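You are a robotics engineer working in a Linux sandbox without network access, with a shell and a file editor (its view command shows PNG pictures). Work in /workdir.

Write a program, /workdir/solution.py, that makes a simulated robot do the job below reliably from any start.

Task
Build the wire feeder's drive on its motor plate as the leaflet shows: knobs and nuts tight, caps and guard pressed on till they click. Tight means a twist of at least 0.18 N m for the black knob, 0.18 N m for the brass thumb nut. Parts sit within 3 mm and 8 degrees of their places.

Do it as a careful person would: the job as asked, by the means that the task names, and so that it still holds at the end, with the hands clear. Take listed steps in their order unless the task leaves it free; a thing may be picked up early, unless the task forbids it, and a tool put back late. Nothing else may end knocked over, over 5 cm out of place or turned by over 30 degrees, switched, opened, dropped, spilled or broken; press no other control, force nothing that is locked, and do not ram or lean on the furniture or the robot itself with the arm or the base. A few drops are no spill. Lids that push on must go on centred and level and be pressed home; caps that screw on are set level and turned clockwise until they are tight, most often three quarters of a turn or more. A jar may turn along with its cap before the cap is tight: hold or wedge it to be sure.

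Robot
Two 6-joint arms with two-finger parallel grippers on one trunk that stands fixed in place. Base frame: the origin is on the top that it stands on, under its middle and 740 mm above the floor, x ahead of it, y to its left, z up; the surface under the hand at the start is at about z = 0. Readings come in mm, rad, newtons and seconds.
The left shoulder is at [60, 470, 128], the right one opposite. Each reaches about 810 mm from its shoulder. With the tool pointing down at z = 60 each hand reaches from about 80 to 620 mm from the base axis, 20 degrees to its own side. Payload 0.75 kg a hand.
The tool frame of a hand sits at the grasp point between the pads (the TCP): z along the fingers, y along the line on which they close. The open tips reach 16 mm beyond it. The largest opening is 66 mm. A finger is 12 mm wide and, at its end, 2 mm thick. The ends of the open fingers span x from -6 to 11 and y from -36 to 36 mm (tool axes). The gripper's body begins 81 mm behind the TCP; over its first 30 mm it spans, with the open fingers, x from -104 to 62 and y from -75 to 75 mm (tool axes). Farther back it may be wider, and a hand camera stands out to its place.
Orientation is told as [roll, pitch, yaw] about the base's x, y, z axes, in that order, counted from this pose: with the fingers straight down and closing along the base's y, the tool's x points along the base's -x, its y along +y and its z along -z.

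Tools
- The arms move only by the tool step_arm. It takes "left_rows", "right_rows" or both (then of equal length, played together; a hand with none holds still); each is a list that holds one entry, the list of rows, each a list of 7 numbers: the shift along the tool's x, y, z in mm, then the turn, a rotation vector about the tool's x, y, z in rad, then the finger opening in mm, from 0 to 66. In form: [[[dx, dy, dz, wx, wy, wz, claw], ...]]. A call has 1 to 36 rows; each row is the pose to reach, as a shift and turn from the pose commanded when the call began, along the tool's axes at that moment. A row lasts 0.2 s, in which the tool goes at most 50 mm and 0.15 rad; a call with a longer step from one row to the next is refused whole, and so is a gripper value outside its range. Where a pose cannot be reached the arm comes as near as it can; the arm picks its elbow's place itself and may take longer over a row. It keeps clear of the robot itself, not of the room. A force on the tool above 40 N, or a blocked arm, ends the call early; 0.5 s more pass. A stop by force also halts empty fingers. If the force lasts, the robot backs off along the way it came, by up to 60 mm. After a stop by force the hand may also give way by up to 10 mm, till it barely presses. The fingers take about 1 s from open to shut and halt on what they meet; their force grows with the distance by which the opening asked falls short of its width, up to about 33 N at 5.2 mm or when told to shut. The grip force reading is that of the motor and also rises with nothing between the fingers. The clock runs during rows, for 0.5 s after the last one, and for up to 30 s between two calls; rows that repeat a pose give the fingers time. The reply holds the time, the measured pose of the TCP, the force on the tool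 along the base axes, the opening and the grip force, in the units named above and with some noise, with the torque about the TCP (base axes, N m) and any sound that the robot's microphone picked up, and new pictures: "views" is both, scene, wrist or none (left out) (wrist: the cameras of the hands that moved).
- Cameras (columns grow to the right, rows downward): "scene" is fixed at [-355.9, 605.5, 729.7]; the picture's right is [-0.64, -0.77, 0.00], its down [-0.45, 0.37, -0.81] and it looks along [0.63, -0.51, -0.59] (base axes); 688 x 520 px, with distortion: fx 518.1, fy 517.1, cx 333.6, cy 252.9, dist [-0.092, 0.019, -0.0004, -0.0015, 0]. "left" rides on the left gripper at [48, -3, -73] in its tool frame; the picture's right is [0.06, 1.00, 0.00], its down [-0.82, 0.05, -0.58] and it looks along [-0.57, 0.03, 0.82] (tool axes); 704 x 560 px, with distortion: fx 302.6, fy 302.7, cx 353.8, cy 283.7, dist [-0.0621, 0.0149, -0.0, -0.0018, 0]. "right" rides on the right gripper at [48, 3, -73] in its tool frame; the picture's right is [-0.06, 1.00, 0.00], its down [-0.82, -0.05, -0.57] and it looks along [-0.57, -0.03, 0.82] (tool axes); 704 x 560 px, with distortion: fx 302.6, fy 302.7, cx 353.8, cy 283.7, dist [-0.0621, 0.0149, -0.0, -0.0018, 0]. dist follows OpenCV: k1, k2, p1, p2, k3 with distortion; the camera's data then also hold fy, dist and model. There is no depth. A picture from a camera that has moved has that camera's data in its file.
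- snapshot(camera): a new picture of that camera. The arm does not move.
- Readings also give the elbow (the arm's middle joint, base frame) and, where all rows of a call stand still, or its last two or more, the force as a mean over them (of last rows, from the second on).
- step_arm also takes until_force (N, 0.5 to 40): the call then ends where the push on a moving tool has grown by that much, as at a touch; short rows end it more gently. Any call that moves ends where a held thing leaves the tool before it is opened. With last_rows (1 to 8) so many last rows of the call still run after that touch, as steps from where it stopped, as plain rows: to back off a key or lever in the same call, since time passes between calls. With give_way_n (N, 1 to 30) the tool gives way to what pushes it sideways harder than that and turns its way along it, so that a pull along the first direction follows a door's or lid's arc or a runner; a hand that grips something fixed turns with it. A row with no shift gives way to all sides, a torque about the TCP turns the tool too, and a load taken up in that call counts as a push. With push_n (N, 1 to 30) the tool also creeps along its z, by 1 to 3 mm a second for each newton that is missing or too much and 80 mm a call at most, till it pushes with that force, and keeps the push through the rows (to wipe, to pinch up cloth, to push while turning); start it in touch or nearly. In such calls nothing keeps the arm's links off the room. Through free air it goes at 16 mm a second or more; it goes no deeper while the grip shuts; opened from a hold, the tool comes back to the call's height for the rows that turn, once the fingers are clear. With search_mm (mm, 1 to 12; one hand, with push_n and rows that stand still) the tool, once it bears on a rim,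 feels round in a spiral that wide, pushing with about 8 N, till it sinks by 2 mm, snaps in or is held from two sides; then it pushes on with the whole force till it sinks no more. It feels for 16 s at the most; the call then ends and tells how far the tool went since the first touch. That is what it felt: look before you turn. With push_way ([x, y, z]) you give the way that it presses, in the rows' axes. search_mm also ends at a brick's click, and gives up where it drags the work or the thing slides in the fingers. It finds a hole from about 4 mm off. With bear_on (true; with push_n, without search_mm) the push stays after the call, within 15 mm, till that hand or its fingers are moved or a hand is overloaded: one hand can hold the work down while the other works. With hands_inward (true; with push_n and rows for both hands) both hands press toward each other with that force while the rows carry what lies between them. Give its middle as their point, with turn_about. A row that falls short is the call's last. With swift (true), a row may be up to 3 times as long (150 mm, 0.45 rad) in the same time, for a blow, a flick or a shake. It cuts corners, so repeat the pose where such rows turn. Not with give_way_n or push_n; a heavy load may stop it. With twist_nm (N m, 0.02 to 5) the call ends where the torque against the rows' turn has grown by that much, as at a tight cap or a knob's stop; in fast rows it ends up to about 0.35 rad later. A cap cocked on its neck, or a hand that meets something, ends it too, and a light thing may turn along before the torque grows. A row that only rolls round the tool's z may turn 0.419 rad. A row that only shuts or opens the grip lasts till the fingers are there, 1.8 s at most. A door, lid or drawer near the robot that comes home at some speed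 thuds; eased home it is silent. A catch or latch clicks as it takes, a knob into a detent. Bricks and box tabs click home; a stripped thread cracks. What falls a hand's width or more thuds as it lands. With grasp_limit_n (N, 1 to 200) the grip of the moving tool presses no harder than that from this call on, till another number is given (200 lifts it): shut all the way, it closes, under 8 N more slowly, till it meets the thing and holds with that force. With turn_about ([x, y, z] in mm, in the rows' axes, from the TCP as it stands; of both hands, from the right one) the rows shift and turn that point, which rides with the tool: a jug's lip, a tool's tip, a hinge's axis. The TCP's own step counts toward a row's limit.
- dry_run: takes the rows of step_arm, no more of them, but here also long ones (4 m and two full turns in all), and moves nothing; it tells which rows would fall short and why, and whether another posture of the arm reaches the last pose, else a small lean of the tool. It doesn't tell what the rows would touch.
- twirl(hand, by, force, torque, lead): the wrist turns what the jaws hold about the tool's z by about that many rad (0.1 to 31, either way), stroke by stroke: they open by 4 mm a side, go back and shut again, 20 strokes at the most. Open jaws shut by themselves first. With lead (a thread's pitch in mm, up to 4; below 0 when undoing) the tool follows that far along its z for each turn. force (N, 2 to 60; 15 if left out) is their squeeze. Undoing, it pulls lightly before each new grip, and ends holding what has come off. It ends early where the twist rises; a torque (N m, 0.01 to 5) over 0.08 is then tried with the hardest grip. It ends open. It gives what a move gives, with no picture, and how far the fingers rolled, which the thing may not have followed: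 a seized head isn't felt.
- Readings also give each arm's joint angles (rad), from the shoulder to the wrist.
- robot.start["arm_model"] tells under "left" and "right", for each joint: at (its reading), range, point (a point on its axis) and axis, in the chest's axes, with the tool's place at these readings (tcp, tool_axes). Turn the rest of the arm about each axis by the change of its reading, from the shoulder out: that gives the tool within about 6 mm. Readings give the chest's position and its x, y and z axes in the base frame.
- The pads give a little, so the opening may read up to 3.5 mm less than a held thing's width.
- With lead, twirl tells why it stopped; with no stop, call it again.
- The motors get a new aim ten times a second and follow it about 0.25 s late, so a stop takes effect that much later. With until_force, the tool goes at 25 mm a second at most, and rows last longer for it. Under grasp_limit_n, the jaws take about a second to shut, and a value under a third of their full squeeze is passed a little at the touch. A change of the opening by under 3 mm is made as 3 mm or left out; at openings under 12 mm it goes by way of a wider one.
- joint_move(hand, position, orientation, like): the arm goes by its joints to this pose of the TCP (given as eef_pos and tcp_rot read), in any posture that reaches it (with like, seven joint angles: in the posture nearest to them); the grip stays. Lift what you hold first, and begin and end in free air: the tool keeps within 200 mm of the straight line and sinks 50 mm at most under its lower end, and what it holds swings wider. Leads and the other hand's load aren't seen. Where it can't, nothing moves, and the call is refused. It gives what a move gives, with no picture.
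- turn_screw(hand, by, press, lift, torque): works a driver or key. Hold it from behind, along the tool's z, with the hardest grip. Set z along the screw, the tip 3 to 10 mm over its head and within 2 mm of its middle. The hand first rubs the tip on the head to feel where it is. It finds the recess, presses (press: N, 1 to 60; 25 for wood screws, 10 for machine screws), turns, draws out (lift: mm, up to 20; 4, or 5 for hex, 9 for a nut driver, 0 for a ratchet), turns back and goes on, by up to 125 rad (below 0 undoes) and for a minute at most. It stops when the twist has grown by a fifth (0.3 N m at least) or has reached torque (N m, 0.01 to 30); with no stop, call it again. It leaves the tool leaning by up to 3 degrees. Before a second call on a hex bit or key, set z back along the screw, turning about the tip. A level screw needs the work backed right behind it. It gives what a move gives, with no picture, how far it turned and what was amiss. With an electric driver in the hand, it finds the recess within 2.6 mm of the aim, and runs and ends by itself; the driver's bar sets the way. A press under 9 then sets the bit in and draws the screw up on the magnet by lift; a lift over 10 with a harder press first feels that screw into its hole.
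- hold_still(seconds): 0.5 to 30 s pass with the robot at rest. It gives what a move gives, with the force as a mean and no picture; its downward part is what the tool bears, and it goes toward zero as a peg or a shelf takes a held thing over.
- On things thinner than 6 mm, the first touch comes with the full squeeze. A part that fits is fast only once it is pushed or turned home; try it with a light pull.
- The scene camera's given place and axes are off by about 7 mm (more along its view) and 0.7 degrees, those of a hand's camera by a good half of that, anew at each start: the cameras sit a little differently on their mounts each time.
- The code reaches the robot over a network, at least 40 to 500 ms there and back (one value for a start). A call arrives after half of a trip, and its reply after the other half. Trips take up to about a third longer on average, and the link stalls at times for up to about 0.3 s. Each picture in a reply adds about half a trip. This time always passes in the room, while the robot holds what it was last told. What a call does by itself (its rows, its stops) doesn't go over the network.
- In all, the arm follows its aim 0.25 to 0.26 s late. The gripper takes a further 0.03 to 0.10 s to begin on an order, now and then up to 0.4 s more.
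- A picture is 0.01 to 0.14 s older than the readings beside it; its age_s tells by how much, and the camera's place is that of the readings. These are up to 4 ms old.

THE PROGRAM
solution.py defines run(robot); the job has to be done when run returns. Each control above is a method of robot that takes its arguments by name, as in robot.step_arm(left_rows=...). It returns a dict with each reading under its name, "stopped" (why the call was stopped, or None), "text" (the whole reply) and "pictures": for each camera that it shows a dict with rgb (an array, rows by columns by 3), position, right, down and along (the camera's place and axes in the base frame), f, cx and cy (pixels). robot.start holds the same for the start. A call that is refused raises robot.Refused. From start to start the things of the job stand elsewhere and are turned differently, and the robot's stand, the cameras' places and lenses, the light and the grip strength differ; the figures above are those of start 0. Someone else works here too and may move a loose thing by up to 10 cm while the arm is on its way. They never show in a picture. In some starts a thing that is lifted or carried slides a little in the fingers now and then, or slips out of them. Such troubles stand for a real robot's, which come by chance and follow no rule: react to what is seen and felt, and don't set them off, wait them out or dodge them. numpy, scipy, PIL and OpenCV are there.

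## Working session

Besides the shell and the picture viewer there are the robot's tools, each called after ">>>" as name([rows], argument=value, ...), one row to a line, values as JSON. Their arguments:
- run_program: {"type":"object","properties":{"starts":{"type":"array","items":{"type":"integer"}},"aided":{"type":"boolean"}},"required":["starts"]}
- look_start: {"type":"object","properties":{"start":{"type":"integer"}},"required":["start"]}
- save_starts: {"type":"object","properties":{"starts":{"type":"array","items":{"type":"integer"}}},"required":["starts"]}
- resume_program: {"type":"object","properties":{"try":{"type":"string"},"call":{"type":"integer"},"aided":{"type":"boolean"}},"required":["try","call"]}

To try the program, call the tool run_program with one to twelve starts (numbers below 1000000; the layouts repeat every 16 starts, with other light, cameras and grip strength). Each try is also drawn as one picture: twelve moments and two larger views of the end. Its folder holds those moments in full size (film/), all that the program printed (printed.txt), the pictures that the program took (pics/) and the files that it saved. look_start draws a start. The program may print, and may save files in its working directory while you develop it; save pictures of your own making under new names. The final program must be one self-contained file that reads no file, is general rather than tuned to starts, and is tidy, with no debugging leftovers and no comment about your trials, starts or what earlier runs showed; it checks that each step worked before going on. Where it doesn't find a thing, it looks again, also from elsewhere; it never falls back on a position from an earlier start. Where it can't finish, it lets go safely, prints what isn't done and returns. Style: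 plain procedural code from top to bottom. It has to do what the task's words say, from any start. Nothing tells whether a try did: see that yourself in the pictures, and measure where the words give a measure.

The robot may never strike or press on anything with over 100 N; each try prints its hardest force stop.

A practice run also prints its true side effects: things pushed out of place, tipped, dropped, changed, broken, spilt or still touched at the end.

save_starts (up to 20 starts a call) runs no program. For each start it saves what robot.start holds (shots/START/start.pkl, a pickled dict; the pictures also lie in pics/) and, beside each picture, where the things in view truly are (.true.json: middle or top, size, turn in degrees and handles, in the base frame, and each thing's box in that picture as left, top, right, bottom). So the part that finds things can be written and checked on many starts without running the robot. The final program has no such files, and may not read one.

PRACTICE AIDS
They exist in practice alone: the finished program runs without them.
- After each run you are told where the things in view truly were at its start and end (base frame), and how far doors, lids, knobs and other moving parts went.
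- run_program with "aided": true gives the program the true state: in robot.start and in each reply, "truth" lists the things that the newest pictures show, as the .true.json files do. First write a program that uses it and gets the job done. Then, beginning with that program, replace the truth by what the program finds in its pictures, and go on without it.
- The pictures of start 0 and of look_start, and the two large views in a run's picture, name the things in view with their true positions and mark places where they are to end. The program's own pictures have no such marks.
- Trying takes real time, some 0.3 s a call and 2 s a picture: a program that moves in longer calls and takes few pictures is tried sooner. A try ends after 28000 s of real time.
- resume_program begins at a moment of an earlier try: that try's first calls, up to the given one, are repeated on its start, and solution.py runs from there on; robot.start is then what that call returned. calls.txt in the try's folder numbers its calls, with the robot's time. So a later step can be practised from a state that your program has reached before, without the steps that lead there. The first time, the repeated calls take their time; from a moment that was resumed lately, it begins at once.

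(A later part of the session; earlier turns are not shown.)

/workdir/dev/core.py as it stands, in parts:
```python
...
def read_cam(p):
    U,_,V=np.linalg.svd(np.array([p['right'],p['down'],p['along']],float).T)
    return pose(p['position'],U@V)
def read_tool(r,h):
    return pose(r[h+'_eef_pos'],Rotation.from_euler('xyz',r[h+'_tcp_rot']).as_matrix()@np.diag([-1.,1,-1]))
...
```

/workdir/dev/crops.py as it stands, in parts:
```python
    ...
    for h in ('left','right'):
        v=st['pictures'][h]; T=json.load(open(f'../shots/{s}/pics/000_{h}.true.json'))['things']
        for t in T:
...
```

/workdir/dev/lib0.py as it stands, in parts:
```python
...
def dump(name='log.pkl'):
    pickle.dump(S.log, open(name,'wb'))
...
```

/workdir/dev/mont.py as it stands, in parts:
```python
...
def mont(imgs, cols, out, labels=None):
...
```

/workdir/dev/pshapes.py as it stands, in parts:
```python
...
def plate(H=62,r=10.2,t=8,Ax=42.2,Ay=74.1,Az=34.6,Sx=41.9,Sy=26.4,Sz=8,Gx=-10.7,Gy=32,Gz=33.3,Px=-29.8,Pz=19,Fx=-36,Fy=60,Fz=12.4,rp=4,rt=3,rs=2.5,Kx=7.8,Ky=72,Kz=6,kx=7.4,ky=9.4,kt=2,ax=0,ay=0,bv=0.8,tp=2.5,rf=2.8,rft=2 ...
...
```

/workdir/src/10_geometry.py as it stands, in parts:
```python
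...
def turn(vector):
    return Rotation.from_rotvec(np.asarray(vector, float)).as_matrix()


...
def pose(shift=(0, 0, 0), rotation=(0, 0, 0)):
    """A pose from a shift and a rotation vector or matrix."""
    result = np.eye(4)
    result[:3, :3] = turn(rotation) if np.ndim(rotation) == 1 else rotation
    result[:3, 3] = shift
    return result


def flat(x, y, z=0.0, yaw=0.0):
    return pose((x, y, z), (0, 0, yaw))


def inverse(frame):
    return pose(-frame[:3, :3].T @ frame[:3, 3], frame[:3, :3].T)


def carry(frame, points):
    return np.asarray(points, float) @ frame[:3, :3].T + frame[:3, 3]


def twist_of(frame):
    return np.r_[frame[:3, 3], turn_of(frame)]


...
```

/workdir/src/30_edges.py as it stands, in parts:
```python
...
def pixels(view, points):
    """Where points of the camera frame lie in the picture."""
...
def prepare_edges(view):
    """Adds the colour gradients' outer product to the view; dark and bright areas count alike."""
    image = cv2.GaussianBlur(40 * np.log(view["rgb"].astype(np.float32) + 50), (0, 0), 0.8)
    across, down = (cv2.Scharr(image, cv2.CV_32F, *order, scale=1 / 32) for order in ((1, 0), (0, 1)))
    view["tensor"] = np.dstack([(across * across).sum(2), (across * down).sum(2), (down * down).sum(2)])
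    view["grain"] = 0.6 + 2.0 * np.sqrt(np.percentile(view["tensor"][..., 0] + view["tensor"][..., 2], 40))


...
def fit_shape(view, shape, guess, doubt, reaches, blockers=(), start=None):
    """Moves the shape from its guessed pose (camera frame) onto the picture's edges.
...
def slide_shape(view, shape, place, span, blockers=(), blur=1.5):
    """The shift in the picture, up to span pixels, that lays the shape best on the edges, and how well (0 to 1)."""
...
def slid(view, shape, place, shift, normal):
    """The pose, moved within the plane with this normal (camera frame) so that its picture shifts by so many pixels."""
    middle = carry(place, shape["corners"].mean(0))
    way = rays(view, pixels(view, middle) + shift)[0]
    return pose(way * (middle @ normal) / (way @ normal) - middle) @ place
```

View /workdir/pics/t.png

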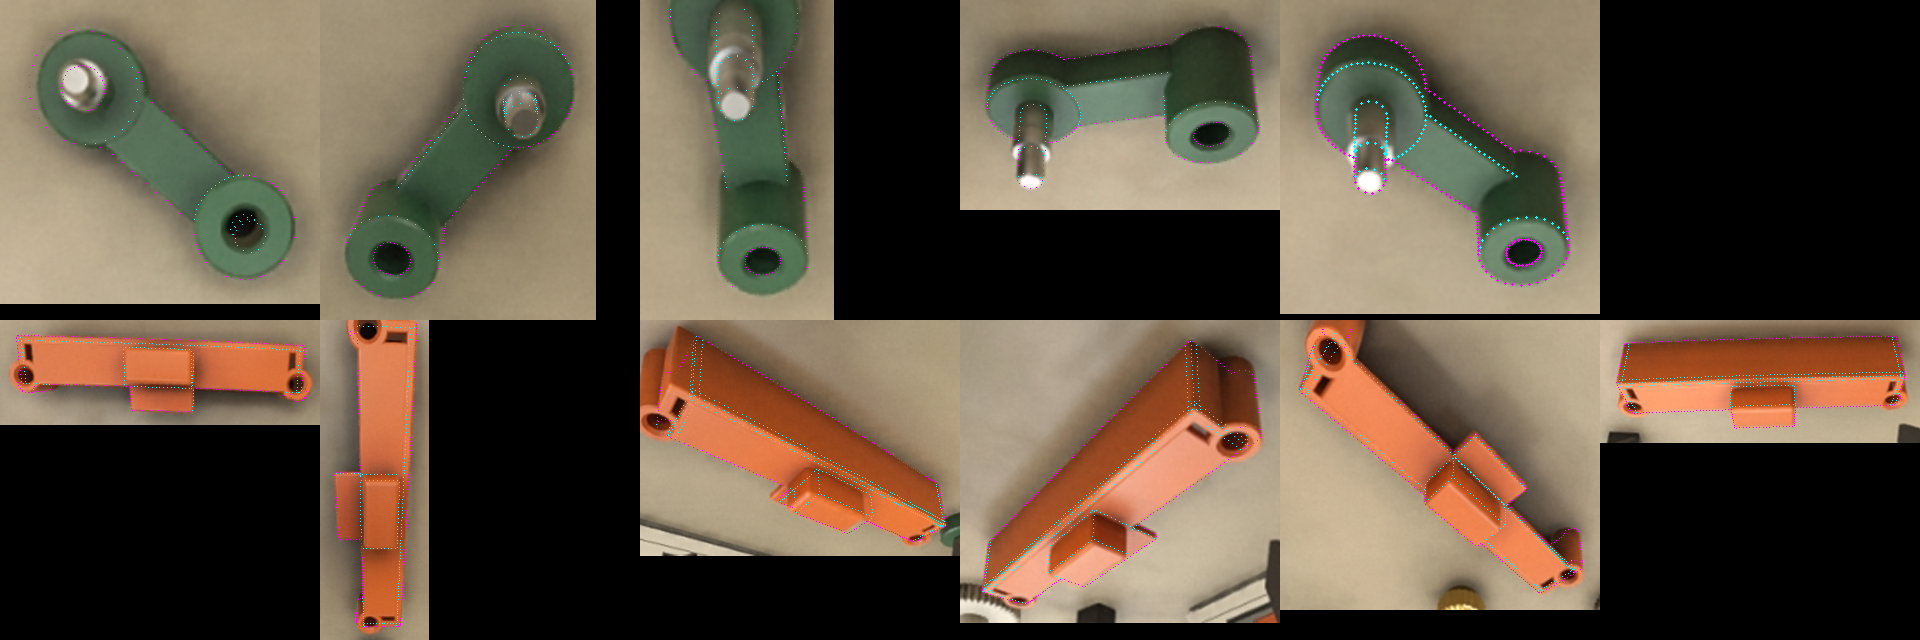

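```bash
cd /workdir/dev && cat > cal0.py <<'E'
from pshapes import *
import os
SHO={'left':np.array([60,470,128.]),'right':np.array([60,-470,128.])}
def Rz(a): return pose((0,0,0),(0,0,a))
def Ry(a): return pose((0,0,0),(0,a,0))
def Rx(a): return pose((0,0,0),(a,0,0))
def Tz(d): return pose((0,0,d))
def fk(h,q,extra=np.zeros(4)):
    return pose(SHO[h])@Rz(q[0])@Rx(extra[0])@Ry(q[1])@Tz(305.9+extra[1])@Ry(q[2])@Tz(300+extra[2])@Rz(q[3])@Ry(q[4])@Rx(extra[3])@Rz(q[5])@Tz(200)
def ik(h,T):
    w=T[:3,3]-200*T[:3,2]-SHO[h]; d=np.linalg.norm(w); a,b=305.9,300.
    q1=np.arctan2(w[1],w[0]); bend=np.arccos(np.clip((d*d-a*a-b*b)/(2*a*b),-1,1))
    up=np.arctan2(np.hypot(w[0],w[1]),w[2])-np.arctan2(b*np.sin(bend),a+b*np.cos(bend))
    M=(Rz(q1)@Ry(up+bend))[:3,:3].T@T[:3,:3]
    return np.r_[q1,up,bend,Rotation.from_matrix(M).as_euler('ZYZ')]
def mount0(h):
    s=1 if h=='left' else -1
    U,_,V=np.linalg.svd(np.array([[0.06*s,0.998,0],[-0.8175,0.049*s,-0.574],[-0.573,0.0345*s,0.819]]).T)
    return pose((47.6,-2.7*s,-73.3),U@V)
if __name__=='__main__':
    L,PL=pickle.load(open('platefits.pkl','rb'))
    sh=plate(H=62,r=10.5,Ax=42.05,Az=35.2,Sx=42.2,Sy=26.5,Sz=8.3,Gy=32.1,Pz=19.3,rt=2.85,rs=3,Kx=7.95,Ky=71.85,Kz=4.6,kx=7.25,kt=2.6,ay=-.15,bv=1.1,rf=2.95,rft=1.7,kw=4.4,kv=3.9)
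    obs=[]
    for l,p in zip(L,PL):
        p,sup,told=fit_shape(l['pic'],sh,p,[10,10,10,.05,.05,.05],(2,1.5,1.5))
        obs.append(dict(kind='plate',hand='right',tool=read_tool(l['last'],'right'),cam=read_cam(l['pic']),place=p,told=told,j=l['last']['right_joint angles']))
    L=pickle.load(open('../runs/005_start3/log.pkl','rb'))
    T=dict(brass=(guide,235,-358,-37),black=(black,435,-315,75),gear=(gear,377,-345,None),yellow=(yellow,361,-443,None),knob=(knob,225,-229,None),nut=(nut,310,-262,None),silver=(silver,81,-149,None),pinion=(pinion,410,355,None),blue=(guide,117,197,52),cap=(cap,108,249,None))
    for i,l in enumerate(L):
        k=l['tag']
        if k not in T: continue
        f,x,y,yaw=T[k]; s=f()
        v=l['pic']; prepare_edges(v); C=read_cam(v)
        if l['hand']=='right':
            az=l['last']['right_joint angles'][0]
            C[:3,:3]=turn(turn([0,0,az])@np.radians([3.4,1.2,1.0]))@C[:3,:3]; C[2,3]+=9
        best=None
        for yw in ([0] if yaw is None else np.radians(yaw+np.arange(-12,13,4))):
            g=inverse(C)@flat(x,y,0,yw)
            if pixels(v,g[:3,3])[1]<15: continue
            sf,sc=slide_shape(v,s,g,55,blur=2.5); g=slid(v,s,g,sf,g[:3,2])
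            p,sup,told=fit_shape(v,s,g,[8,8,6,.03,.03,.1 if yaw is not None else 1e-4],(6,4,3,2,1.5))
            if best is None or sup>best[0]: best=(sup,p,told)
        if best and best[0]>0.35:
            obs.append(dict(kind=k,i=i,hand=l['hand'],tool=read_tool(l['last'],l['hand']),cam=read_cam(v),place=best[1],told=best[2],xy=(x,y),zm=s['corners'][:,2].max()/2,j=l['last'][l['hand']+'_joint angles']))
    pickle.dump(obs,open('obs0.pkl','wb')); print(len(obs))
    for o in obs[::6]:
        q=ik(o['hand'],o['tool']); print(np.round(q-np.array(o['j'])[[0,1,3,4,5,6]],4), twist_of(inverse(mount0(o['hand']))@inverse(o['tool'])@o['cam'])*[1,1,1,57,57,57])
E
python3 cal0.py; cat > cal1.py <<'E'
from cal0 import *
obs=[o for o in pickle.load(open('obs0.pkl','rb')) if o['hand']==sys.argv[1]]
h=sys.argv[1]
def sag(q):
    r2=305.9*np.sin(q[1]); r4=300*np.sin(q[1]+q[2]); 
    F=(Rz(0)@Ry(q[1]+q[2])@Rz(q[3])@Ry(q[4]))[:3,2]
    r6=100*F[0]
    return np.array([(0.75*r2+0.45*r4+0.3*r6)/300,(0.6*r4+0.4*r6)/180,r6/100])
def model(x,o):
    q=ik(h,o['tool']); d=x[:6].copy(); d[[1,2,4]]+=x[6:9]*(sag(q)-[1,1,0])
    return fk(h,q+d,x[19:23])@pose(x[9:12])@mount0(h)@pose((0,0,0),x[12:15])
def res(x,prior,show=False,use=lambda o:True):
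    r=[]
    for o in obs:
        if not use(o): continue
        C=model(x,o)
        if o['kind']=='plate':
            e=twist_of(inverse(flat(*x[15:19]))@C@o['place']); r.append(e/[.4,.4,.6,.003,.003,.002])
        else:
            m=carry(o['place'],[0,0,o['zm']]); t=carry(inverse(C),[*o['xy'],o['zm']]); e=t-m*np.linalg.norm(t)/np.linalg.norm(m); r.append(e/0.7); e=np.r_[e,np.linalg.norm(m)/np.linalg.norm(t)*100]
        if show: print(o['kind'],e*([1,1,1,57,57,57] if len(e)==6 else 1))
    return np.r_[np.concatenate(r),(x-x0)/prior]
x0=np.zeros(23); x0[15:19]=(217,-50,50,0)
for name,pr in dict(off=[.05]*6+[1e-6]*3+[5]*3+[.008]*3+[50,50,5,1]+[1e-6]*4,sag=[.05]*6+[.03]*3+[5]*3+[.008]*3+[50,50,5,1]+[1e-6]*4,all=[.05]*6+[.03]*3+[5]*3+[.008]*3+[50,50,5,1]+[.02,5,5,.02]).items():
    pr=np.array(pr); r=least_squares(res,x0,args=(pr,),x_scale=pr,loss='soft_l1',f_scale=2)
    x=r.x; print(name,round(r.cost,1),'off',np.degrees(x[:6]),'sag',np.degrees(x[6:9]),'mount',x[9:12],np.degrees(x[12:15]),'plate',x[15:19],x[19:]*[57,1,1,57])
    if name=='sag': xs,ps=x,pr
res(xs,ps,True)
E
python3 cal1.py right
```

```text
64
[ 0.   0.2 -0.2 -0.   0.  -0. ] [ 1.6   0.56  1.04 -0.15  0.11  0.04]
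[-0.    0.19 -0.2   0.   -0.    0.  ] [-0.93 -0.52 -0.01 -0.06  0.07 -0.11]
[ 0.   0.2 -0.2 -0.   0.   0. ] [ 0.65  0.8   1.24 -0.08  0.09 -0.03]
[-0.   0.2 -0.2 -0.   0.   0. ] [ 0.1   0.02  1.48 -0.06  0.08 -0.13]
[ 0.   0.2 -0.2 -0.   0.   0. ] [ 0.56  0.8   1.68 -0.03  0.08 -0.01]
[ 0.    0.19 -0.2   0.    0.    0.  ] [ 0.05 -0.15  1.32 -0.09  0.02  0.09]
[ 0.   0.2 -0.2  0.   0.   0. ] [ 0.55  0.78  1.22 -0.09  0.03 -0.16]
[-0.   0.2 -0.2  0.   0.   0. ] [-0.49 -0.81  1.27 -0.08  0.37 -0.37]
[-0.    0.19 -0.2  -0.   -0.    0.  ] [ 0.76  0.69  1.29 -0.04  0.07 -0.09]
[-0.08  0.19 -0.2  -1.97 -0.    2.96] [-0.59 -0.28  0.07 -0.08  0.25 -0.22]
[-2.13  0.2  -0.2  -0.49  0.   -1.89] [-0.44 -0.51  0.54 -0.04  0.08 -0.09]
off 267.1 off [-1.69  0.2  -0.73  3.54  1.58 -2.34] sag [-0.  0.  0.] mount [-0.98  6.1  -0.09] [ 0.38 -0.08 -0.17] plate [217.31 -47.9   44.74  -0.01] [ 0. -0.  0.  0.]
sag 262.0 off [-1.71  0.09 -0.85  3.56  1.71 -2.39] sag [-0.55  0.28 -0.07] mount [-0.93  6.16 -0.03] [ 0.36 -0.09 -0.18] plate [217.25 -47.91  45.44  -0.01] [ 0. -0.  0.  0.]
all 214.8 off [-1.62 -0.6   0.03  3.34  1.75 -2.16] sag [ 0.58  0.39 -0.2 ] mount [-0.36  6.19 -0.19] [ 0.21 -0.12 -0.2 ] plate [219.09 -48.81  48.25  -0.01] [0.94 0.13 4.29 0.45]
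plate [-1.46 -0.82 -0.48 -0.3  -0.14  0.16]
plate [ 0.53 -0.23  0.4  -0.14 -0.01 -0.08]
plate [ 0.24  0.48  1.52  0.46  0.18 -0.23]
plate [-0.17  0.58  1.34  0.27  0.11 -0.01]
plate [ 0.43  0.37 -0.03 -0.25  0.02 -0.05]
plate [ 0.06 -0.36 -0.23 -0.37 -0.16  0.01]
plate [-0.02 -0.31  0.26 -0.2  -0.39 -0.07]
plate [-0.05 -0.04  0.46 -0.04 -0.59 -0.17]
plate [ 0.17 -0.21 -0.13 -0.05 -0.75 -0.  ]
plate [ 0.14 -0.21 -0.17 -0.06 -0.66 -0.06]
plate [ 0.03 -0.21 -0.23 -0.05 -0.64 -0.07]
plate [ 0.52  0.99  1.27 -0.54  0.07  0.02]
plate [-0.09 -0.08 -0.45 -0.19  0.08  0.03]
plate [-0.    0.35 -0.06 -0.1  -0.23  0.13]
plate [-0.04 -0.06 -0.46 -0.13 -0.41  0.12]
plate [-0.23 -0.55 -0.98 -0.16 -0.19 -0.06]
plate [-0.1  -0.62 -0.9   0.01 -0.23  0.11]
plate [-0.09  0.6   0.34  0.02 -0.2   0.11]
plate [ 0.1   0.55  0.3  -0.07 -0.32 -0.02]
plate [-0.44 -1.02 -0.48 -0.13 -0.24 -0.01]
plate [-0.3   0.25 -1.16 -0.05 -0.33  0.09]
plate [ 0.06  0.92  1.6   0.05 -0.2   0.03]
plate [ 0.29  0.07  0.26 -0.07 -0.2   0.03]
plate [-0.15 -0.24 -0.98 -0.17 -0.22 -0.03]
brass [ -2.21   3.09   0.82 102.62]
brass [ -2.56  -1.67  -0.66 104.95]
brass [ -2.31   0.62   0.01 103.03]
brass [  2.15   1.63   0.46 103.99]
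black [ -0.8    0.53   0.11 100.01]
black [ -0.04  -0.63  -0.18 103.53]
black [  2.    -1.07  -0.41 104.95]
black [  1.01  -1.42  -0.44 104.98]
gear [ -0.94   0.54   0.12 100.56]
gear [ -0.57  -0.75  -0.24 100.57]
gear [ 1.34 -0.75 -0.31 96.82]
gear [ 1.55  0.38  0.1  98.33]
yellow [-1.3   0.35  0.02 96.41]
yellow [-0.45 -0.81 -0.26 98.06]
yellow [ 1.15 -2.61 -1.11 97.58]
yellow [  1.15   0.12   0.02 102.18]
knob [-1.87  0.1  -0.14 99.48]
knob [ -0.08  -0.49  -0.17 100.18]
knob [  0.21   0.91   0.27 101.61]
knob [ -0.95   0.65   0.22 100.83]
nut [  5.9   -4.43  -0.76 100.08]
nut [ 4.15  5.79  2.26 97.31]
nut [11.45 -0.22  0.25 98.54]
nut [  1.85  -5.1   -1.46 103.11]
silver [-2.87 -0.13 -0.27 99.98]
silver [  0.02  -0.35  -0.1  100.82]
silver [  0.46   1.91   0.56 101.71]
silver [ -0.33   1.98   1.21 100.3 ]
```

```bash
cd /workdir/dev && cat > t.py <<'E'
from cal0 import *
for h in ('left','right'):
    M=[]
    for i in range(16):
        s=pickle.load(open(f'../shots/{i}/start.pkl','rb'))
        M.append(twist_of(inverse(mount0(h))@inverse(read_tool(s,h))@read_cam(s['pictures'][h]))*[1,1,1,57,57,57])
    print(np.mean(M,0),np.std(M,0))
print(repr(s['pictures']['left']['right'].tolist()),s['pictures']['left']['position'].tolist())
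E
python3 t.py; sed -i "s/^h=sys.argv\[1\]/h=sys.argv[1]\nobs=[o for o in obs if o['kind']!='nut']\nfor o in obs: o['tool']=o['cam']@inverse(mount0(h))/" cal1.py; python3 cal1.py right
```

```text
[-0.01 -0.02 -0.12 -0.06  0.   -0.01] [0.25 0.22 0.19 0.07 0.06 0.06]
[-0.24 -0.35  0.39 -0.06  0.04 -0.02] [0.64 0.77 0.56 0.06 0.06 0.06]
[-0.0592, 0.9983, 0.0015] [254.1, 467.6, 398.9]
off 138.2 off [-1.7  -0.   -0.55  3.56  1.66 -2.42] sag [-0.  0. -0.] mount [-0.75  5.69 -1.94] [ 0.38 -0.07 -0.16] plate [217.94 -48.71  46.75  -0.01] [ 0. -0.  0.  0.]
sag 136.4 off [-1.69 -0.06 -0.62  3.57  1.72 -2.44] sag [-0.36  0.17 -0.17] mount [-0.72  5.71 -2.15] [ 0.37 -0.07 -0.16] plate [217.9  -48.67  47.21  -0.01] [ 0. -0.  0.  0.]
all 88.8 off [-1.61 -0.62  0.04  3.48  1.79 -2.2 ] sag [ 0.57  0.38 -0.23] mount [-0.32  5.78 -2.55] [ 0.26 -0.1  -0.18] plate [219.58 -49.94  49.39  -0.01] [ 0.89 -0.59  3.28  0.56]
plate [-1.05  0.53 -0.31 -0.2  -0.27  0.08]
plate [-0.07  0.53  1.08 -0.02  0.2  -0.05]
plate [-0.29  0.3   1.65  0.38  0.55  0.01]
plate [ 0.27 -0.21  0.46  0.19 -0.08  0.01]
plate [ 0.22  0.21 -0.01 -0.22  0.02 -0.05]
plate [ 0.01  0.01  0.35 -0.25 -0.1  -0.01]
plate [-0.05 -0.28  0.61 -0.2  -0.32 -0.04]
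plate [-0.05 -0.01  0.59 -0.06 -0.49 -0.13]
plate [ 0.24 -0.08 -0.06 -0.08 -0.67 -0.04]
plate [ 0.24 -0.12 -0.07 -0.12 -0.63 -0.08]
plate [ 0.24 -0.14 -0.03 -0.11 -0.61 -0.07]
plate [ 0.88  0.04  0.78 -0.4  -0.05 -0.03]
plate [ 0.26  0.06 -0.4  -0.15  0.04 -0.01]
plate [-0.13 -0.11 -0.24 -0.11 -0.25  0.03]
plate [-0.1  -0.12 -0.67 -0.17 -0.39  0.03]
plate [-0.12 -0.24 -0.43 -0.04 -0.27  0.04]
plate [ 0.06 -0.28 -0.32 -0.05 -0.2   0.04]
plate [-0.05 -0.07 -0.25 -0.1  -0.21  0.03]
plate [-0.22  0.02 -0.28 -0.08 -0.35  0.02]
plate [-0.01  0.16 -0.19 -0.11 -0.22  0.03]
plate [-0.57  0.05 -0.4  -0.04 -0.3   0.08]
plate [ 0.08  0.14 -0.29 -0.09 -0.22  0.05]
plate [ 0.1  -0.29 -0.31 -0.1  -0.25  0.  ]
plate [-0.08  0.03 -0.27 -0.11 -0.23  0.03]
brass [ -1.85   2.59   0.7  102.07]
brass [ -1.85  -1.55  -0.57 104.5 ]
brass [ -1.89   0.61   0.05 102.87]
brass [  2.68   0.6    0.13 103.68]
black [-0.03 -0.05 -0.02 99.15]
black [  0.18  -0.79  -0.22 102.67]
black [  1.84  -1.43  -0.55 103.74]
black [  1.49  -1.11  -0.35 104.4 ]
gear [-0.84  0.29  0.04 99.51]
gear [-0.26 -0.94 -0.29 99.52]
gear [ 1.71 -1.05 -0.44 96.08]
gear [ 1.69 -0.18 -0.08 97.76]
yellow [-1.12  0.09 -0.06 95.49]
yellow [-0.4  -1.44 -0.45 97.21]
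yellow [ 1.11 -2.62 -1.11 97.41]
yellow [  1.25   0.35   0.09 101.58]
knob [-1.16 -0.66 -0.33 98.99]
knob [ 0.42 -0.04  0.01 99.53]
knob [  0.94   1.06   0.29 100.74]
knob [ -0.04   0.15   0.05 100.69]
silver [-1.94 -1.34 -0.58 99.19]
silver [ 1.53 -0.29  0.02 99.84]
silver [  2.02   1.69   0.37 100.94]
silver [ -0.88   1.34   0.84 100.05]
```

```bash
cd /workdir && cat > dev/lib1.py <<'E'

import pickle
SHO={'left':np.array([60,470,128.]),'right':np.array([60,-470,128.])}
def Rz(a): return pose((0,0,0),(0,0,a))
def Ry(a): return pose((0,0,0),(0,a,0))
def Tz(d): return pose((0,0,d))
def fk(h,q):
    return pose(SHO[h])@Rz(q[0])@Ry(q[1])@Tz(305.9)@Ry(q[2])@Tz(300)@Rz(q[3])@Ry(q[4])@Rz(q[5])@Tz(200)
def ik(h,T):
    w=T[:3,3]-200*T[:3,2]-SHO[h]; d=np.linalg.norm(w); a,b=305.9,300.
    q1=np.arctan2(w[1],w[0]); bend=np.arccos(np.clip((d*d-a*a-b*b)/(2*a*b),-1,1))
    up=np.arctan2(np.hypot(w[0],w[1]),w[2])-np.arctan2(b*np.sin(bend),a+b*np.cos(bend))
    M=(Rz(q1)@Ry(up+bend))[:3,:3].T@T[:3,:3]
    return np.r_[q1,up,bend,Rotation.from_matrix(M).as_euler('ZYZ')]
def read_tool(r,h):
    return pose(r[h+'_eef_pos'],Rotation.from_euler('xyz',r[h+'_tcp_rot']).as_matrix()@np.diag([-1.,1,-1]))
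def down(x,y,z,yaw=0): return flat(x,y,z,yaw)@pose((0,0,0),np.diag([-1.,1,-1]))
LOG=[]
def play(robot,h,C,path,tag,claw=66,**kw):
    rows=[[*map(float,twist_of(inverse(C[h])@T)),claw] for T in path]
    r=robot.step_arm(**{h+'_rows':[rows]},**kw)
    C[h]=path[-1]
    LOG.append(dict(tag=tag,h=h,cmd=C[h],r={k:v for k,v in r.items() if k not in('pictures','truth')},cam={k:v for k,v in r['pictures'][h].items() if k!='rgb'} if r.get('pictures') else None))
    return r
def line(A,B,step=30):
    d=twist_of(inverse(A)@B); n=int(np.ceil(max(np.linalg.norm(d[:3])/step,np.linalg.norm(d[3:])/0.12,1)))
    return [A@pose(d[:3]*k/n,d[3:]*k/n) for k in range(1,n+1)]
E
cat src/10_geometry.py dev/lib1.py > solution.py; cat >> solution.py <<'E'
def run(robot):
    C={h:read_tool(robot.start,h) for h in SHO}
    for h in SHO: C[h]=pose(C[h][:3,3],np.diag([-1.,1,-1]))
    rng=np.random.default_rng(0)
    play(robot,'left',C,line(C['left'],down(300,400,250)),'go')
    h='right'
    play(robot,h,C,line(C[h],down(250,-20,170)),'go')
    for k in range(5):
        r=robot.hold_still(seconds=0.5); LOG.append(dict(tag='creep',h=h,cmd=C[h],r={k:v for k,v in r.items() if k not in('pictures','truth')}))
    q0=ik(h,C[h])
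    for j in range(6):
        e=np.eye(6)[j]; st=np.radians([0.1,0.1,0.15,0.25,0.25,0.4][j])
        play(robot,h,C,line(C[h],fk(h,q0-e*0.04)),'pre')
        play(robot,h,C,line(C[h],fk(h,q0)),f'j{j}')
        for k in [*range(1,5),*range(3,-15,-1)]:
            play(robot,h,C,[fk(h,q0+e*st*k)],f'j{j}')
    amp=np.array([0.012,0.012,0.018,0.03,0.03,0.04])
    for name,seq in dict(d1=[1,1,-.85,-.85,.7,.7,-.55,-.55,.4,.4,-.27,-.27,.14,.14,0],d2=[1.5,-1.3,1.1,-.9,.7,-.5,.3,-.15,0],s1=[1.5,1.5,1.2,.9,.6,.3,0],s2=[1.5,1.5,0],s3=[1.5,1.5,1.5,1.2,1,.8,.6,.45,.3,.2,.1,0,0]).items():
        for k in range(8):
            q=ik(h,down(*(np.array([250,-20,170])+rng.uniform(-2,2,3))))
            play(robot,h,C,[fk(h,q+amp*a*np.array([1,-1,-1,1,1,1])) for a in seq],name,**(dict(views='wrist') if k==0 else {}))
            if k<2:
                r=robot.hold_still(seconds=1.0); LOG.append(dict(tag=name+'creep',h=h,cmd=C[h],r={k:v for k,v in r.items() if k not in('pictures','truth')}))
    pickle.dump(LOG,open('log.pkl','wb'))
E
```

```text
(no output)
```

>>> run_program(starts=[3,6], aided=true)

```text
start 3: the program ran to its end; ended at 298 s after 201 calls; force stops 0; side effects: none; picture: runs/006_start3/film.png
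truly, at the start (base frame, mm): brass pinion middle [410.0, 355.0, 10.0], turned 70.0 degrees; blue inlet guide middle [117.0, 197.0, 14.0], turned 52.0 degrees; black middle guide middle [435.0, -315.0, 14.0], turned 75.0 degrees; brass outlet guide middle [235.0, -358.0, 14.0], turned -37.0 degrees; white gear middle [258.0, 246.0, 11.0], turned 159.0 degrees; yellow drive roll middle [407.0, -9.0, 6.0], turned -130.0 degrees; green pressure arm middle [398.0, -100.0, 16.0], turned -114.0 degrees; silver pressure roll middle [309.0, 67.0, 6.0], turned -155.0 degrees; white gear middle [377.0, -345.0, 11.0], turned -91.0 degrees; yellow drive roll middle [361.0, -443.0, 6.0], turned -33.0 degrees; green pressure arm middle [228.0, -430.0, 16.0], turned -135.0 degrees; silver pressure roll middle [81.0, -149.0, 6.0], turned -151.0 degrees; black knob middle [426.0, 164.0, 14.0], turned -61.0 degrees; red cap middle [108.0, 249.0, 7.0], turned -145.0 degrees; brass thumb nut middle [324.0, 1.0, 9.0], turned -116.0 degrees; black knob middle [225.0, -229.0, 14.0], turned -125.0 degrees
truly, at the end (base frame, mm): brass pinion middle [410.0, 355.0, 10.0], turned 70.0 degrees; blue inlet guide middle [117.0, 197.0, 14.0], turned 52.0 degrees; black middle guide middle [435.0, -315.0, 14.0], turned 75.0 degrees; brass outlet guide middle [235.0, -358.0, 14.0], turned -37.0 degrees; white gear middle [258.0, 246.0, 11.0], turned 159.0 degrees; yellow drive roll middle [407.0, -9.0, 6.0], turned -130.0 degrees; green pressure arm middle [398.0, -100.0, 16.0], turned -114.0 degrees; silver pressure roll middle [309.0, 67.0, 6.0], turned -155.0 degrees; white gear middle [377.0, -345.0, 11.0], turned -91.0 degrees; yellow drive roll middle [361.0, -443.0, 6.0], turned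 -33.0 degrees; green pressure arm middle [228.0, -430.0, 16.0], turned -135.0 degrees; silver pressure roll middle [81.0, -149.0, 6.0], turned -151.0 degrees; black knob middle [426.0, 164.0, 14.0], turned -61.0 degrees; red cap middle [108.0, 249.0, 7.0], turned -145.0 degrees; brass thumb nut middle [324.0, 1.0, 9.0], turned -116.0 degrees; black knob middle [225.0, -229.0, 14.0], turned -125.0 degrees

start 6: the program ran to its end; ended at 282 s after 201 calls; force stops 0; side effects: none; picture: runs/006_start6/film.png
truly, at the start (base frame, mm): brass pinion middle [361.0, 199.0, 10.0], turned -115.0 degrees; blue inlet guide middle [477.0, 221.0, 14.0], turned 11.0 degrees; black middle guide middle [143.0, -148.0, 14.0], turned -131.0 degrees; brass outlet guide middle [523.0, -168.0, 14.0], turned -79.0 degrees; white gear middle [483.0, 335.0, 11.0], turned -115.0 degrees; yellow drive roll middle [171.0, -60.0, 6.0], turned 143.0 degrees; green pressure arm middle [454.0, 155.0, 16.0], turned -157.0 degrees; silver pressure roll middle [386.0, 363.0, 6.0], turned -31.0 degrees; white gear middle [218.0, -361.0, 11.0], turned 132.0 degrees; yellow drive roll middle [459.0, -171.0, 6.0], turned -113.0 degrees; green pressure arm middle [544.0, -253.0, 16.0], turned -83.0 degrees; silver pressure roll middle [351.0, -134.0, 6.0], turned 77.0 degrees; black knob middle [317.0, 356.0, 14.0], turned 141.0 degrees; red cap middle [317.0, 423.0, 7.0], turned -93.0 degrees; brass thumb nut middle [99.0, 349.0, 9.0], turned 97.0 degrees; black knob middle [66.0, -222.0, 14.0], turned -143.0 degrees
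truly, at the end (base frame, mm): brass pinion middle [361.0, 199.0, 10.0], turned -115.0 degrees; blue inlet guide middle [477.0, 221.0, 14.0], turned 11.0 degrees; black middle guide middle [143.0, -148.0, 14.0], turned -131.0 degrees; brass outlet guide middle [523.0, -168.0, 14.0], turned -79.0 degrees; white gear middle [483.0, 335.0, 11.0], turned -115.0 degrees; yellow drive roll middle [171.0, -60.0, 6.0], turned 143.0 degrees; green pressure arm middle [454.0, 155.0, 16.0], turned -157.0 degrees; silver pressure roll middle [386.0, 363.0, 6.0], turned -31.0 degrees; white gear middle [218.0, -361.0, 11.0], turned 132.0 degrees; yellow drive roll middle [459.0, -171.0, 6.0], turned -113.0 degrees; green pressure arm middle [544.0, -253.0, 16.0], turned -83.0 degrees; silver pressure roll middle [351.0, -134.0, 6.0], turned 77.0 degrees; black knob middle [317.0, 356.0, 14.0], turned 141.0 degrees; red cap middle [317.0, 423.0, 7.0], turned -93.0 degrees; black knob middle [66.0, -222.0, 14.0], turned -143.0 degrees; red cap middle [229.0, -97.0, 7.0], turned 94.0 degrees
```

```bash
ls /workdir/runs
```

```text
002_start1
003_start1
004_start3
005_start3
006_start3
006_start6
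```

```bash
cd /workdir/dev && cat > t.py <<'E'
from cal0 import *
for s in (3,6):
    L=pickle.load(open(f'../runs/006_start{s}/log.pkl','rb'))
    h='right'
    def E(l): return np.degrees(ik(h,read_tool(l['r'],h))-ik(h,l['cmd']))
    print('creep',[np.array(l['r'][h+'_eef_pos']).tolist() for l in L[1:7]])
    for j in range(6):
        X=[l for l in L if l['tag']==f'j{j}']
        print(j,' '.join('%.2f'%E(l)[j] for l in X))
    for n in ('d1','d2','s1','s2','s3'):
        X=[l for l in L if l['tag']==n]
        P=np.array([read_tool(l['r'],h)[:3,3]-l['cmd'][:3,3] for l in X]); Q=np.array([E(l) for l in X])
        print(n,P.mean(0),P.std(0),Q.mean(0),Q.std(0),[(np.array(l['r'][h+'_eef_pos'])-L[i-1]['r'][h+'_eef_pos']).round(1).tolist() for i,l in enumerate(L) if l['tag']==n+'creep'], twist_of(inverse(mount0(h))@inverse(read_tool(X[0]['r'],h))@read_cam(X[0]['cam']))[:3])
print(L[3]['r']['text'])
E
python3 t.py
```

```text
creep [[248.0, -20.8, 172.4], [248.1, -20.8, 172.1], [247.8, -21.3, 170.7], [247.8, -21.4, 170.5], [247.8, -21.5, 170.3], [247.8, -21.6, 170.2]]
0 0.09 -0.03 -0.11 -0.22 -0.21 -0.11 -0.00 0.11 0.07 0.17 0.07 0.14 0.13 0.21 0.25 0.24 0.24 0.06 0.15 0.12 0.20 0.07 0.14
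1 -0.37 -0.39 -0.05 0.26 0.21 0.39 0.50 0.57 0.74 0.84 0.93 0.97 1.09 1.17 1.19 1.26 1.30 1.40 1.57 1.28 1.31 1.37 1.40
2 -1.14 -1.10 -1.02 -1.11 -1.15 -1.04 -0.80 -0.66 -0.51 -0.40 -0.44 -0.36 -0.83 -1.13 -0.96 -0.79 -0.99 -0.95 -0.84 -0.84 -0.96 -0.78 -1.02
3 -0.53 -0.68 -0.33 -0.52 -0.27 -0.17 0.08 0.23 0.35 -0.11 0.07 -0.00 0.25 -0.07 -0.09 0.16 0.05 0.10 0.04 -0.04 0.21 0.20 0.19
4 1.06 1.26 1.15 1.46 1.19 1.55 1.89 1.71 1.72 1.73 2.00 1.93 1.68 1.77 1.96 1.76 1.77 1.91 2.07 1.69 1.82 1.85 2.10
5 -0.37 -0.51 -0.50 -0.24 -0.12 -0.06 0.17 0.05 0.12 0.25 0.25 0.15 0.14 0.12 0.14 0.27 0.26 0.34 0.02 0.13 0.14 0.28 0.27
d1 [-0.75 -0.58 -2.31] [0.63 0.73 1.56] [ 0.16  0.82 -0.89 -0.25  1.29  0.06] [0.12 0.21 0.18 0.13 0.15 0.2 ] [[-0.1, 0.0, 0.3], [0.1, 0.0, 0.1]] [0.25 0.5  0.85]
d2 [-0.32 -0.83 -0.99] [0.36 0.72 1.47] [ 0.11  0.75 -1.03 -0.29  1.43 -0.08] [0.06 0.18 0.29 0.07 0.23 0.08] [[0.0, -0.1, 0.0], [0.0, 0.2, 0.2]] [0.73 0.94 1.16]
s1 [-1.49  0.45  4.55] [0.54 0.42 1.43] [ 0.18  0.49 -1.67 -0.01  1.8   0.11] [0.08 0.14 0.26 0.08 0.18 0.19] [[0.1, -0.1, -0.5], [0.1, -0.2, -0.3]] [0.5  0.78 1.02]
s2 [-0.75  0.17  4.24] [0.65 0.78 1.22] [ 0.11  0.52 -1.66 -0.04  1.78  0.07] [0.09 0.17 0.3  0.11 0.18 0.1 ] [[0.0, -0.2, -1.7], [0.3, -0.1, -1.1]] [0.61 0.57 0.96]
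s3 [-1.85  0.9   3.08] [0.3  0.44 1.58] [ 0.23  0.6  -1.56  0.02  1.62  0.1 ] [0.05 0.19 0.18 0.14 0.13 0.17] [[0.1, -0.2, -0.4], [0.0, -0.1, -0.2]] [0.76 0.54 1.32]
creep [[249.3, -19.8, 161.8], [249.3, -19.9, 162.1], [249.2, -20.0, 162.2], [249.4, -20.1, 162.2], [249.3, -20.2, 162.4], [249.3, -20.2, 162.6]]
0 -0.04 -0.13 -0.23 -0.17 -0.24 -0.12 -0.01 0.08 0.19 0.28 0.19 0.32 0.24 0.33 0.37 0.21 0.26 0.22 0.25 0.15 0.20 0.15 0.23
1 0.05 -0.07 -0.11 -0.22 0.14 0.23 0.41 0.51 0.53 0.76 0.79 0.92 1.00 1.06 1.16 1.23 1.33 1.39 1.43 1.52 1.63 1.68 1.71
2 -1.72 -1.36 -1.28 -1.27 -1.10 -0.98 -0.83 -0.54 -0.57 -0.53 -0.52 -0.57 -0.47 -0.51 -0.51 -0.40 -0.36 -0.37 -0.24 -0.56 -0.43 -1.29 -1.23
3 -0.20 -0.35 -0.18 -0.17 -0.31 -0.06 0.04 0.29 0.54 0.05 0.25 0.13 0.38 0.09 -0.02 0.23 0.11 0.36 0.22 0.11 0.36 0.15 0.29
4 1.35 1.22 1.30 1.13 1.17 1.50 1.49 1.72 1.45 1.70 1.86 1.81 2.01 1.73 1.98 1.86 1.47 1.56 1.47 1.76 1.63 1.52 1.79
5 -0.54 -0.25 -0.65 -0.77 -0.22 -0.20 0.02 0.12 0.14 0.02 0.24 -0.20 -0.07 -0.09 0.03 0.12 0.09 0.22 0.03 0.14 -0.17 0.01 0.24
d1 [ 0.05 -0.77 -1.42] [0.98 0.73 1.15] [-0.04  0.85 -1.11  0.    1.48 -0.19] [0.06 0.15 0.26 0.07 0.22 0.11] [[0.0, 0.0, 0.1], [0.0, 0.1, 0.1]] [-0.98  0.19  0.95]
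d2 [-1.3  -0.55 -1.49] [1.26 0.89 3.22] [ 0.11  0.79 -1.    0.    1.44 -0.2 ] [0.14 0.2  0.47 0.08 0.3  0.11] [[-0.1, 0.0, 0.1], [0.0, 0.0, -0.3]] [-1.04  0.26  0.77]
s1 [-2.3   0.16  3.85] [0.5  0.65 2.29] [ 0.21  0.43 -1.43  0.1   1.72 -0.01] [0.08 0.19 0.22 0.19 0.15 0.15] [[0.1, -0.1, -0.2], [0.0, -0.1, -0.4]] [-0.79  0.27  0.92]
s2 [-1.11 -0.78  3.92] [0.86 1.31 2.12] [ 0.04  0.2  -1.07  0.11  1.42 -0.09] [0.14 0.22 0.56 0.11 0.33 0.15] [[0.3, -0.1, -0.4], [0.2, -0.1, -0.4]] [-0.99  0.29  0.92]
s3 [-2.25  0.46  2.65] [0.36 0.4  1.45] [ 0.19  0.59 -1.46  0.19  1.69 -0.03] [0.07 0.19 0.27 0.11 0.24 0.13] [[0.0, -0.1, -0.1], [0.1, -0.1, -0.3]] [-0.51  0.18  1.16]
t: 5.9
left_eef_pos: [302.2, 397.9, 252.2]
left_tcp_rot: [0.005, 0.011, -0.004]
left_contact_force: [1.1, -1.1, 1.1]
left_mean force: [1.97, -0.58, 0.4]
left_moment: [-0.01, -0.07, 0.0]
left_width: 66.0
left_grip_force: 0.1
left_joint angles: [0.29, -0.342, 0.0, 1.841, -0.002, 1.653, 0.286]
left_elbow: [18.1, 483.0, 431.1]
right_eef_pos: [249.2, -20.0, 162.2]
right_tcp_rot: [-0.028, 0.012, 0.007]
right_contact_force: [1.8, 4.3, 0.5]
right_mean force: [1.81, 4.31, 0.55]
right_moment: [-0.04, 0.01, 0.01]
right_width: 66.0
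right_grip_force: 0.1
right_joint angles: [1.173, 0.492, 0.0, 1.087, 0.002, 1.592, 1.164]
right_elbow: [135.1, -291.0, 363.9]
chest position: [-0.1, 0.2, 127.9]
chest axes: [[1.0, 0.0, 0.0], [0.0, 1.0, 0.0], [0.0, 0.0, 1.0]]
```

```bash
cd /workdir/dev && cat > fing2.py <<'E'
from cal0 import *
L=[l for l in pickle.load(open('../runs/005_start3/log.pkl','rb')) if l['tag']=='finger' and l['hand']=='right']
M=pose((-0.5,5.75,-2.8))@mount0('right')@pose((0,0,0),np.radians([0.3,-0.08,-0.17]))
CL={(-1,'tipf'):{66:(236,229),36:(281,227),0:(334,224)},(-1,'tipb'):{66:(243,255),36:(285,253)},(1,'tipf'):{66:(437,219),36:(391,221)},(1,'tipb'):{66:(435,246),36:(390,247)},
(-1,'apex'):{66:(215,274),36:(263,273)},(-1,'inb'):{66:(122,514),36:(190,516),0:(290,517)},(-1,'notch'):{66:(85,315),36:(168,311),0:(281,305)},(-1,'n2'):{66:(89,369),36:(168,365),0:(287,364)},
(-1,'bar_in'):{36:(54,436),0:(229,433)},(1,'bar_in'):{36:(531,416),0:(352,428)},(-1,'sq'):{36:(13,433),0:(175,430)},(-1,'bot'):{66:(117,537),36:(185,537),0:(289,539)},(1,'bot'):{66:(548,532),36:(466,536)}}
v=L[0]['pic']
print([l['last']['right_width'] for l in L])
for (s,k),c in CL.items():
    f=lambda X:np.concatenate([pixels(v,carry(inverse(M),X+np.array([0,s*w/2,0])))-u for w,u in c.items()])
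    r=least_squares(f,[0,0,0.]); print(s,k,r.x,np.abs(r.fun).max().round(1))
def g(i): 
    im=(255*(L[i]['pic']['rgb']/255.)**0.55).astype(np.uint8)[200:]
    return up(im,1.4)
mont([g(0),g(3),g(5),g(7)],2,'../pics/t.png')
E
python3 fing2.py
```

```text
[66.0, 55.9, 46.0, 36.0, 25.9, 16.1, 7.9, 0.0]
-1 tipf [ 7.16 -0.58 16.81] 0.7
-1 tipb [-2.44 -0.71 16.31] 0.1
1 tipf [ 7.28  0.01 16.29] 0.1
1 tipb [-0.98 -0.51 13.58] 0.6
-1 apex [-0.19 -3.99  0.53] 0.7
-1 inb [-18.27  -7.54 -56.2 ] 4.3
-1 notch [ 18.41  -4.7  -39.79] 1.6
-1 n2 [ 11.53  -4.27 -45.26] 4.9
-1 bar_in [ 20.39  -4.87 -61.36] 1.3
1 bar_in [ 18.37   6.55 -59.62] 1.9
-1 sq [ 19.25 -11.17 -60.38] 1.2
-1 bot [-19.94  -7.63 -59.17] 5.6
1 bot [-21.63   6.93 -59.  ] 0.0
```

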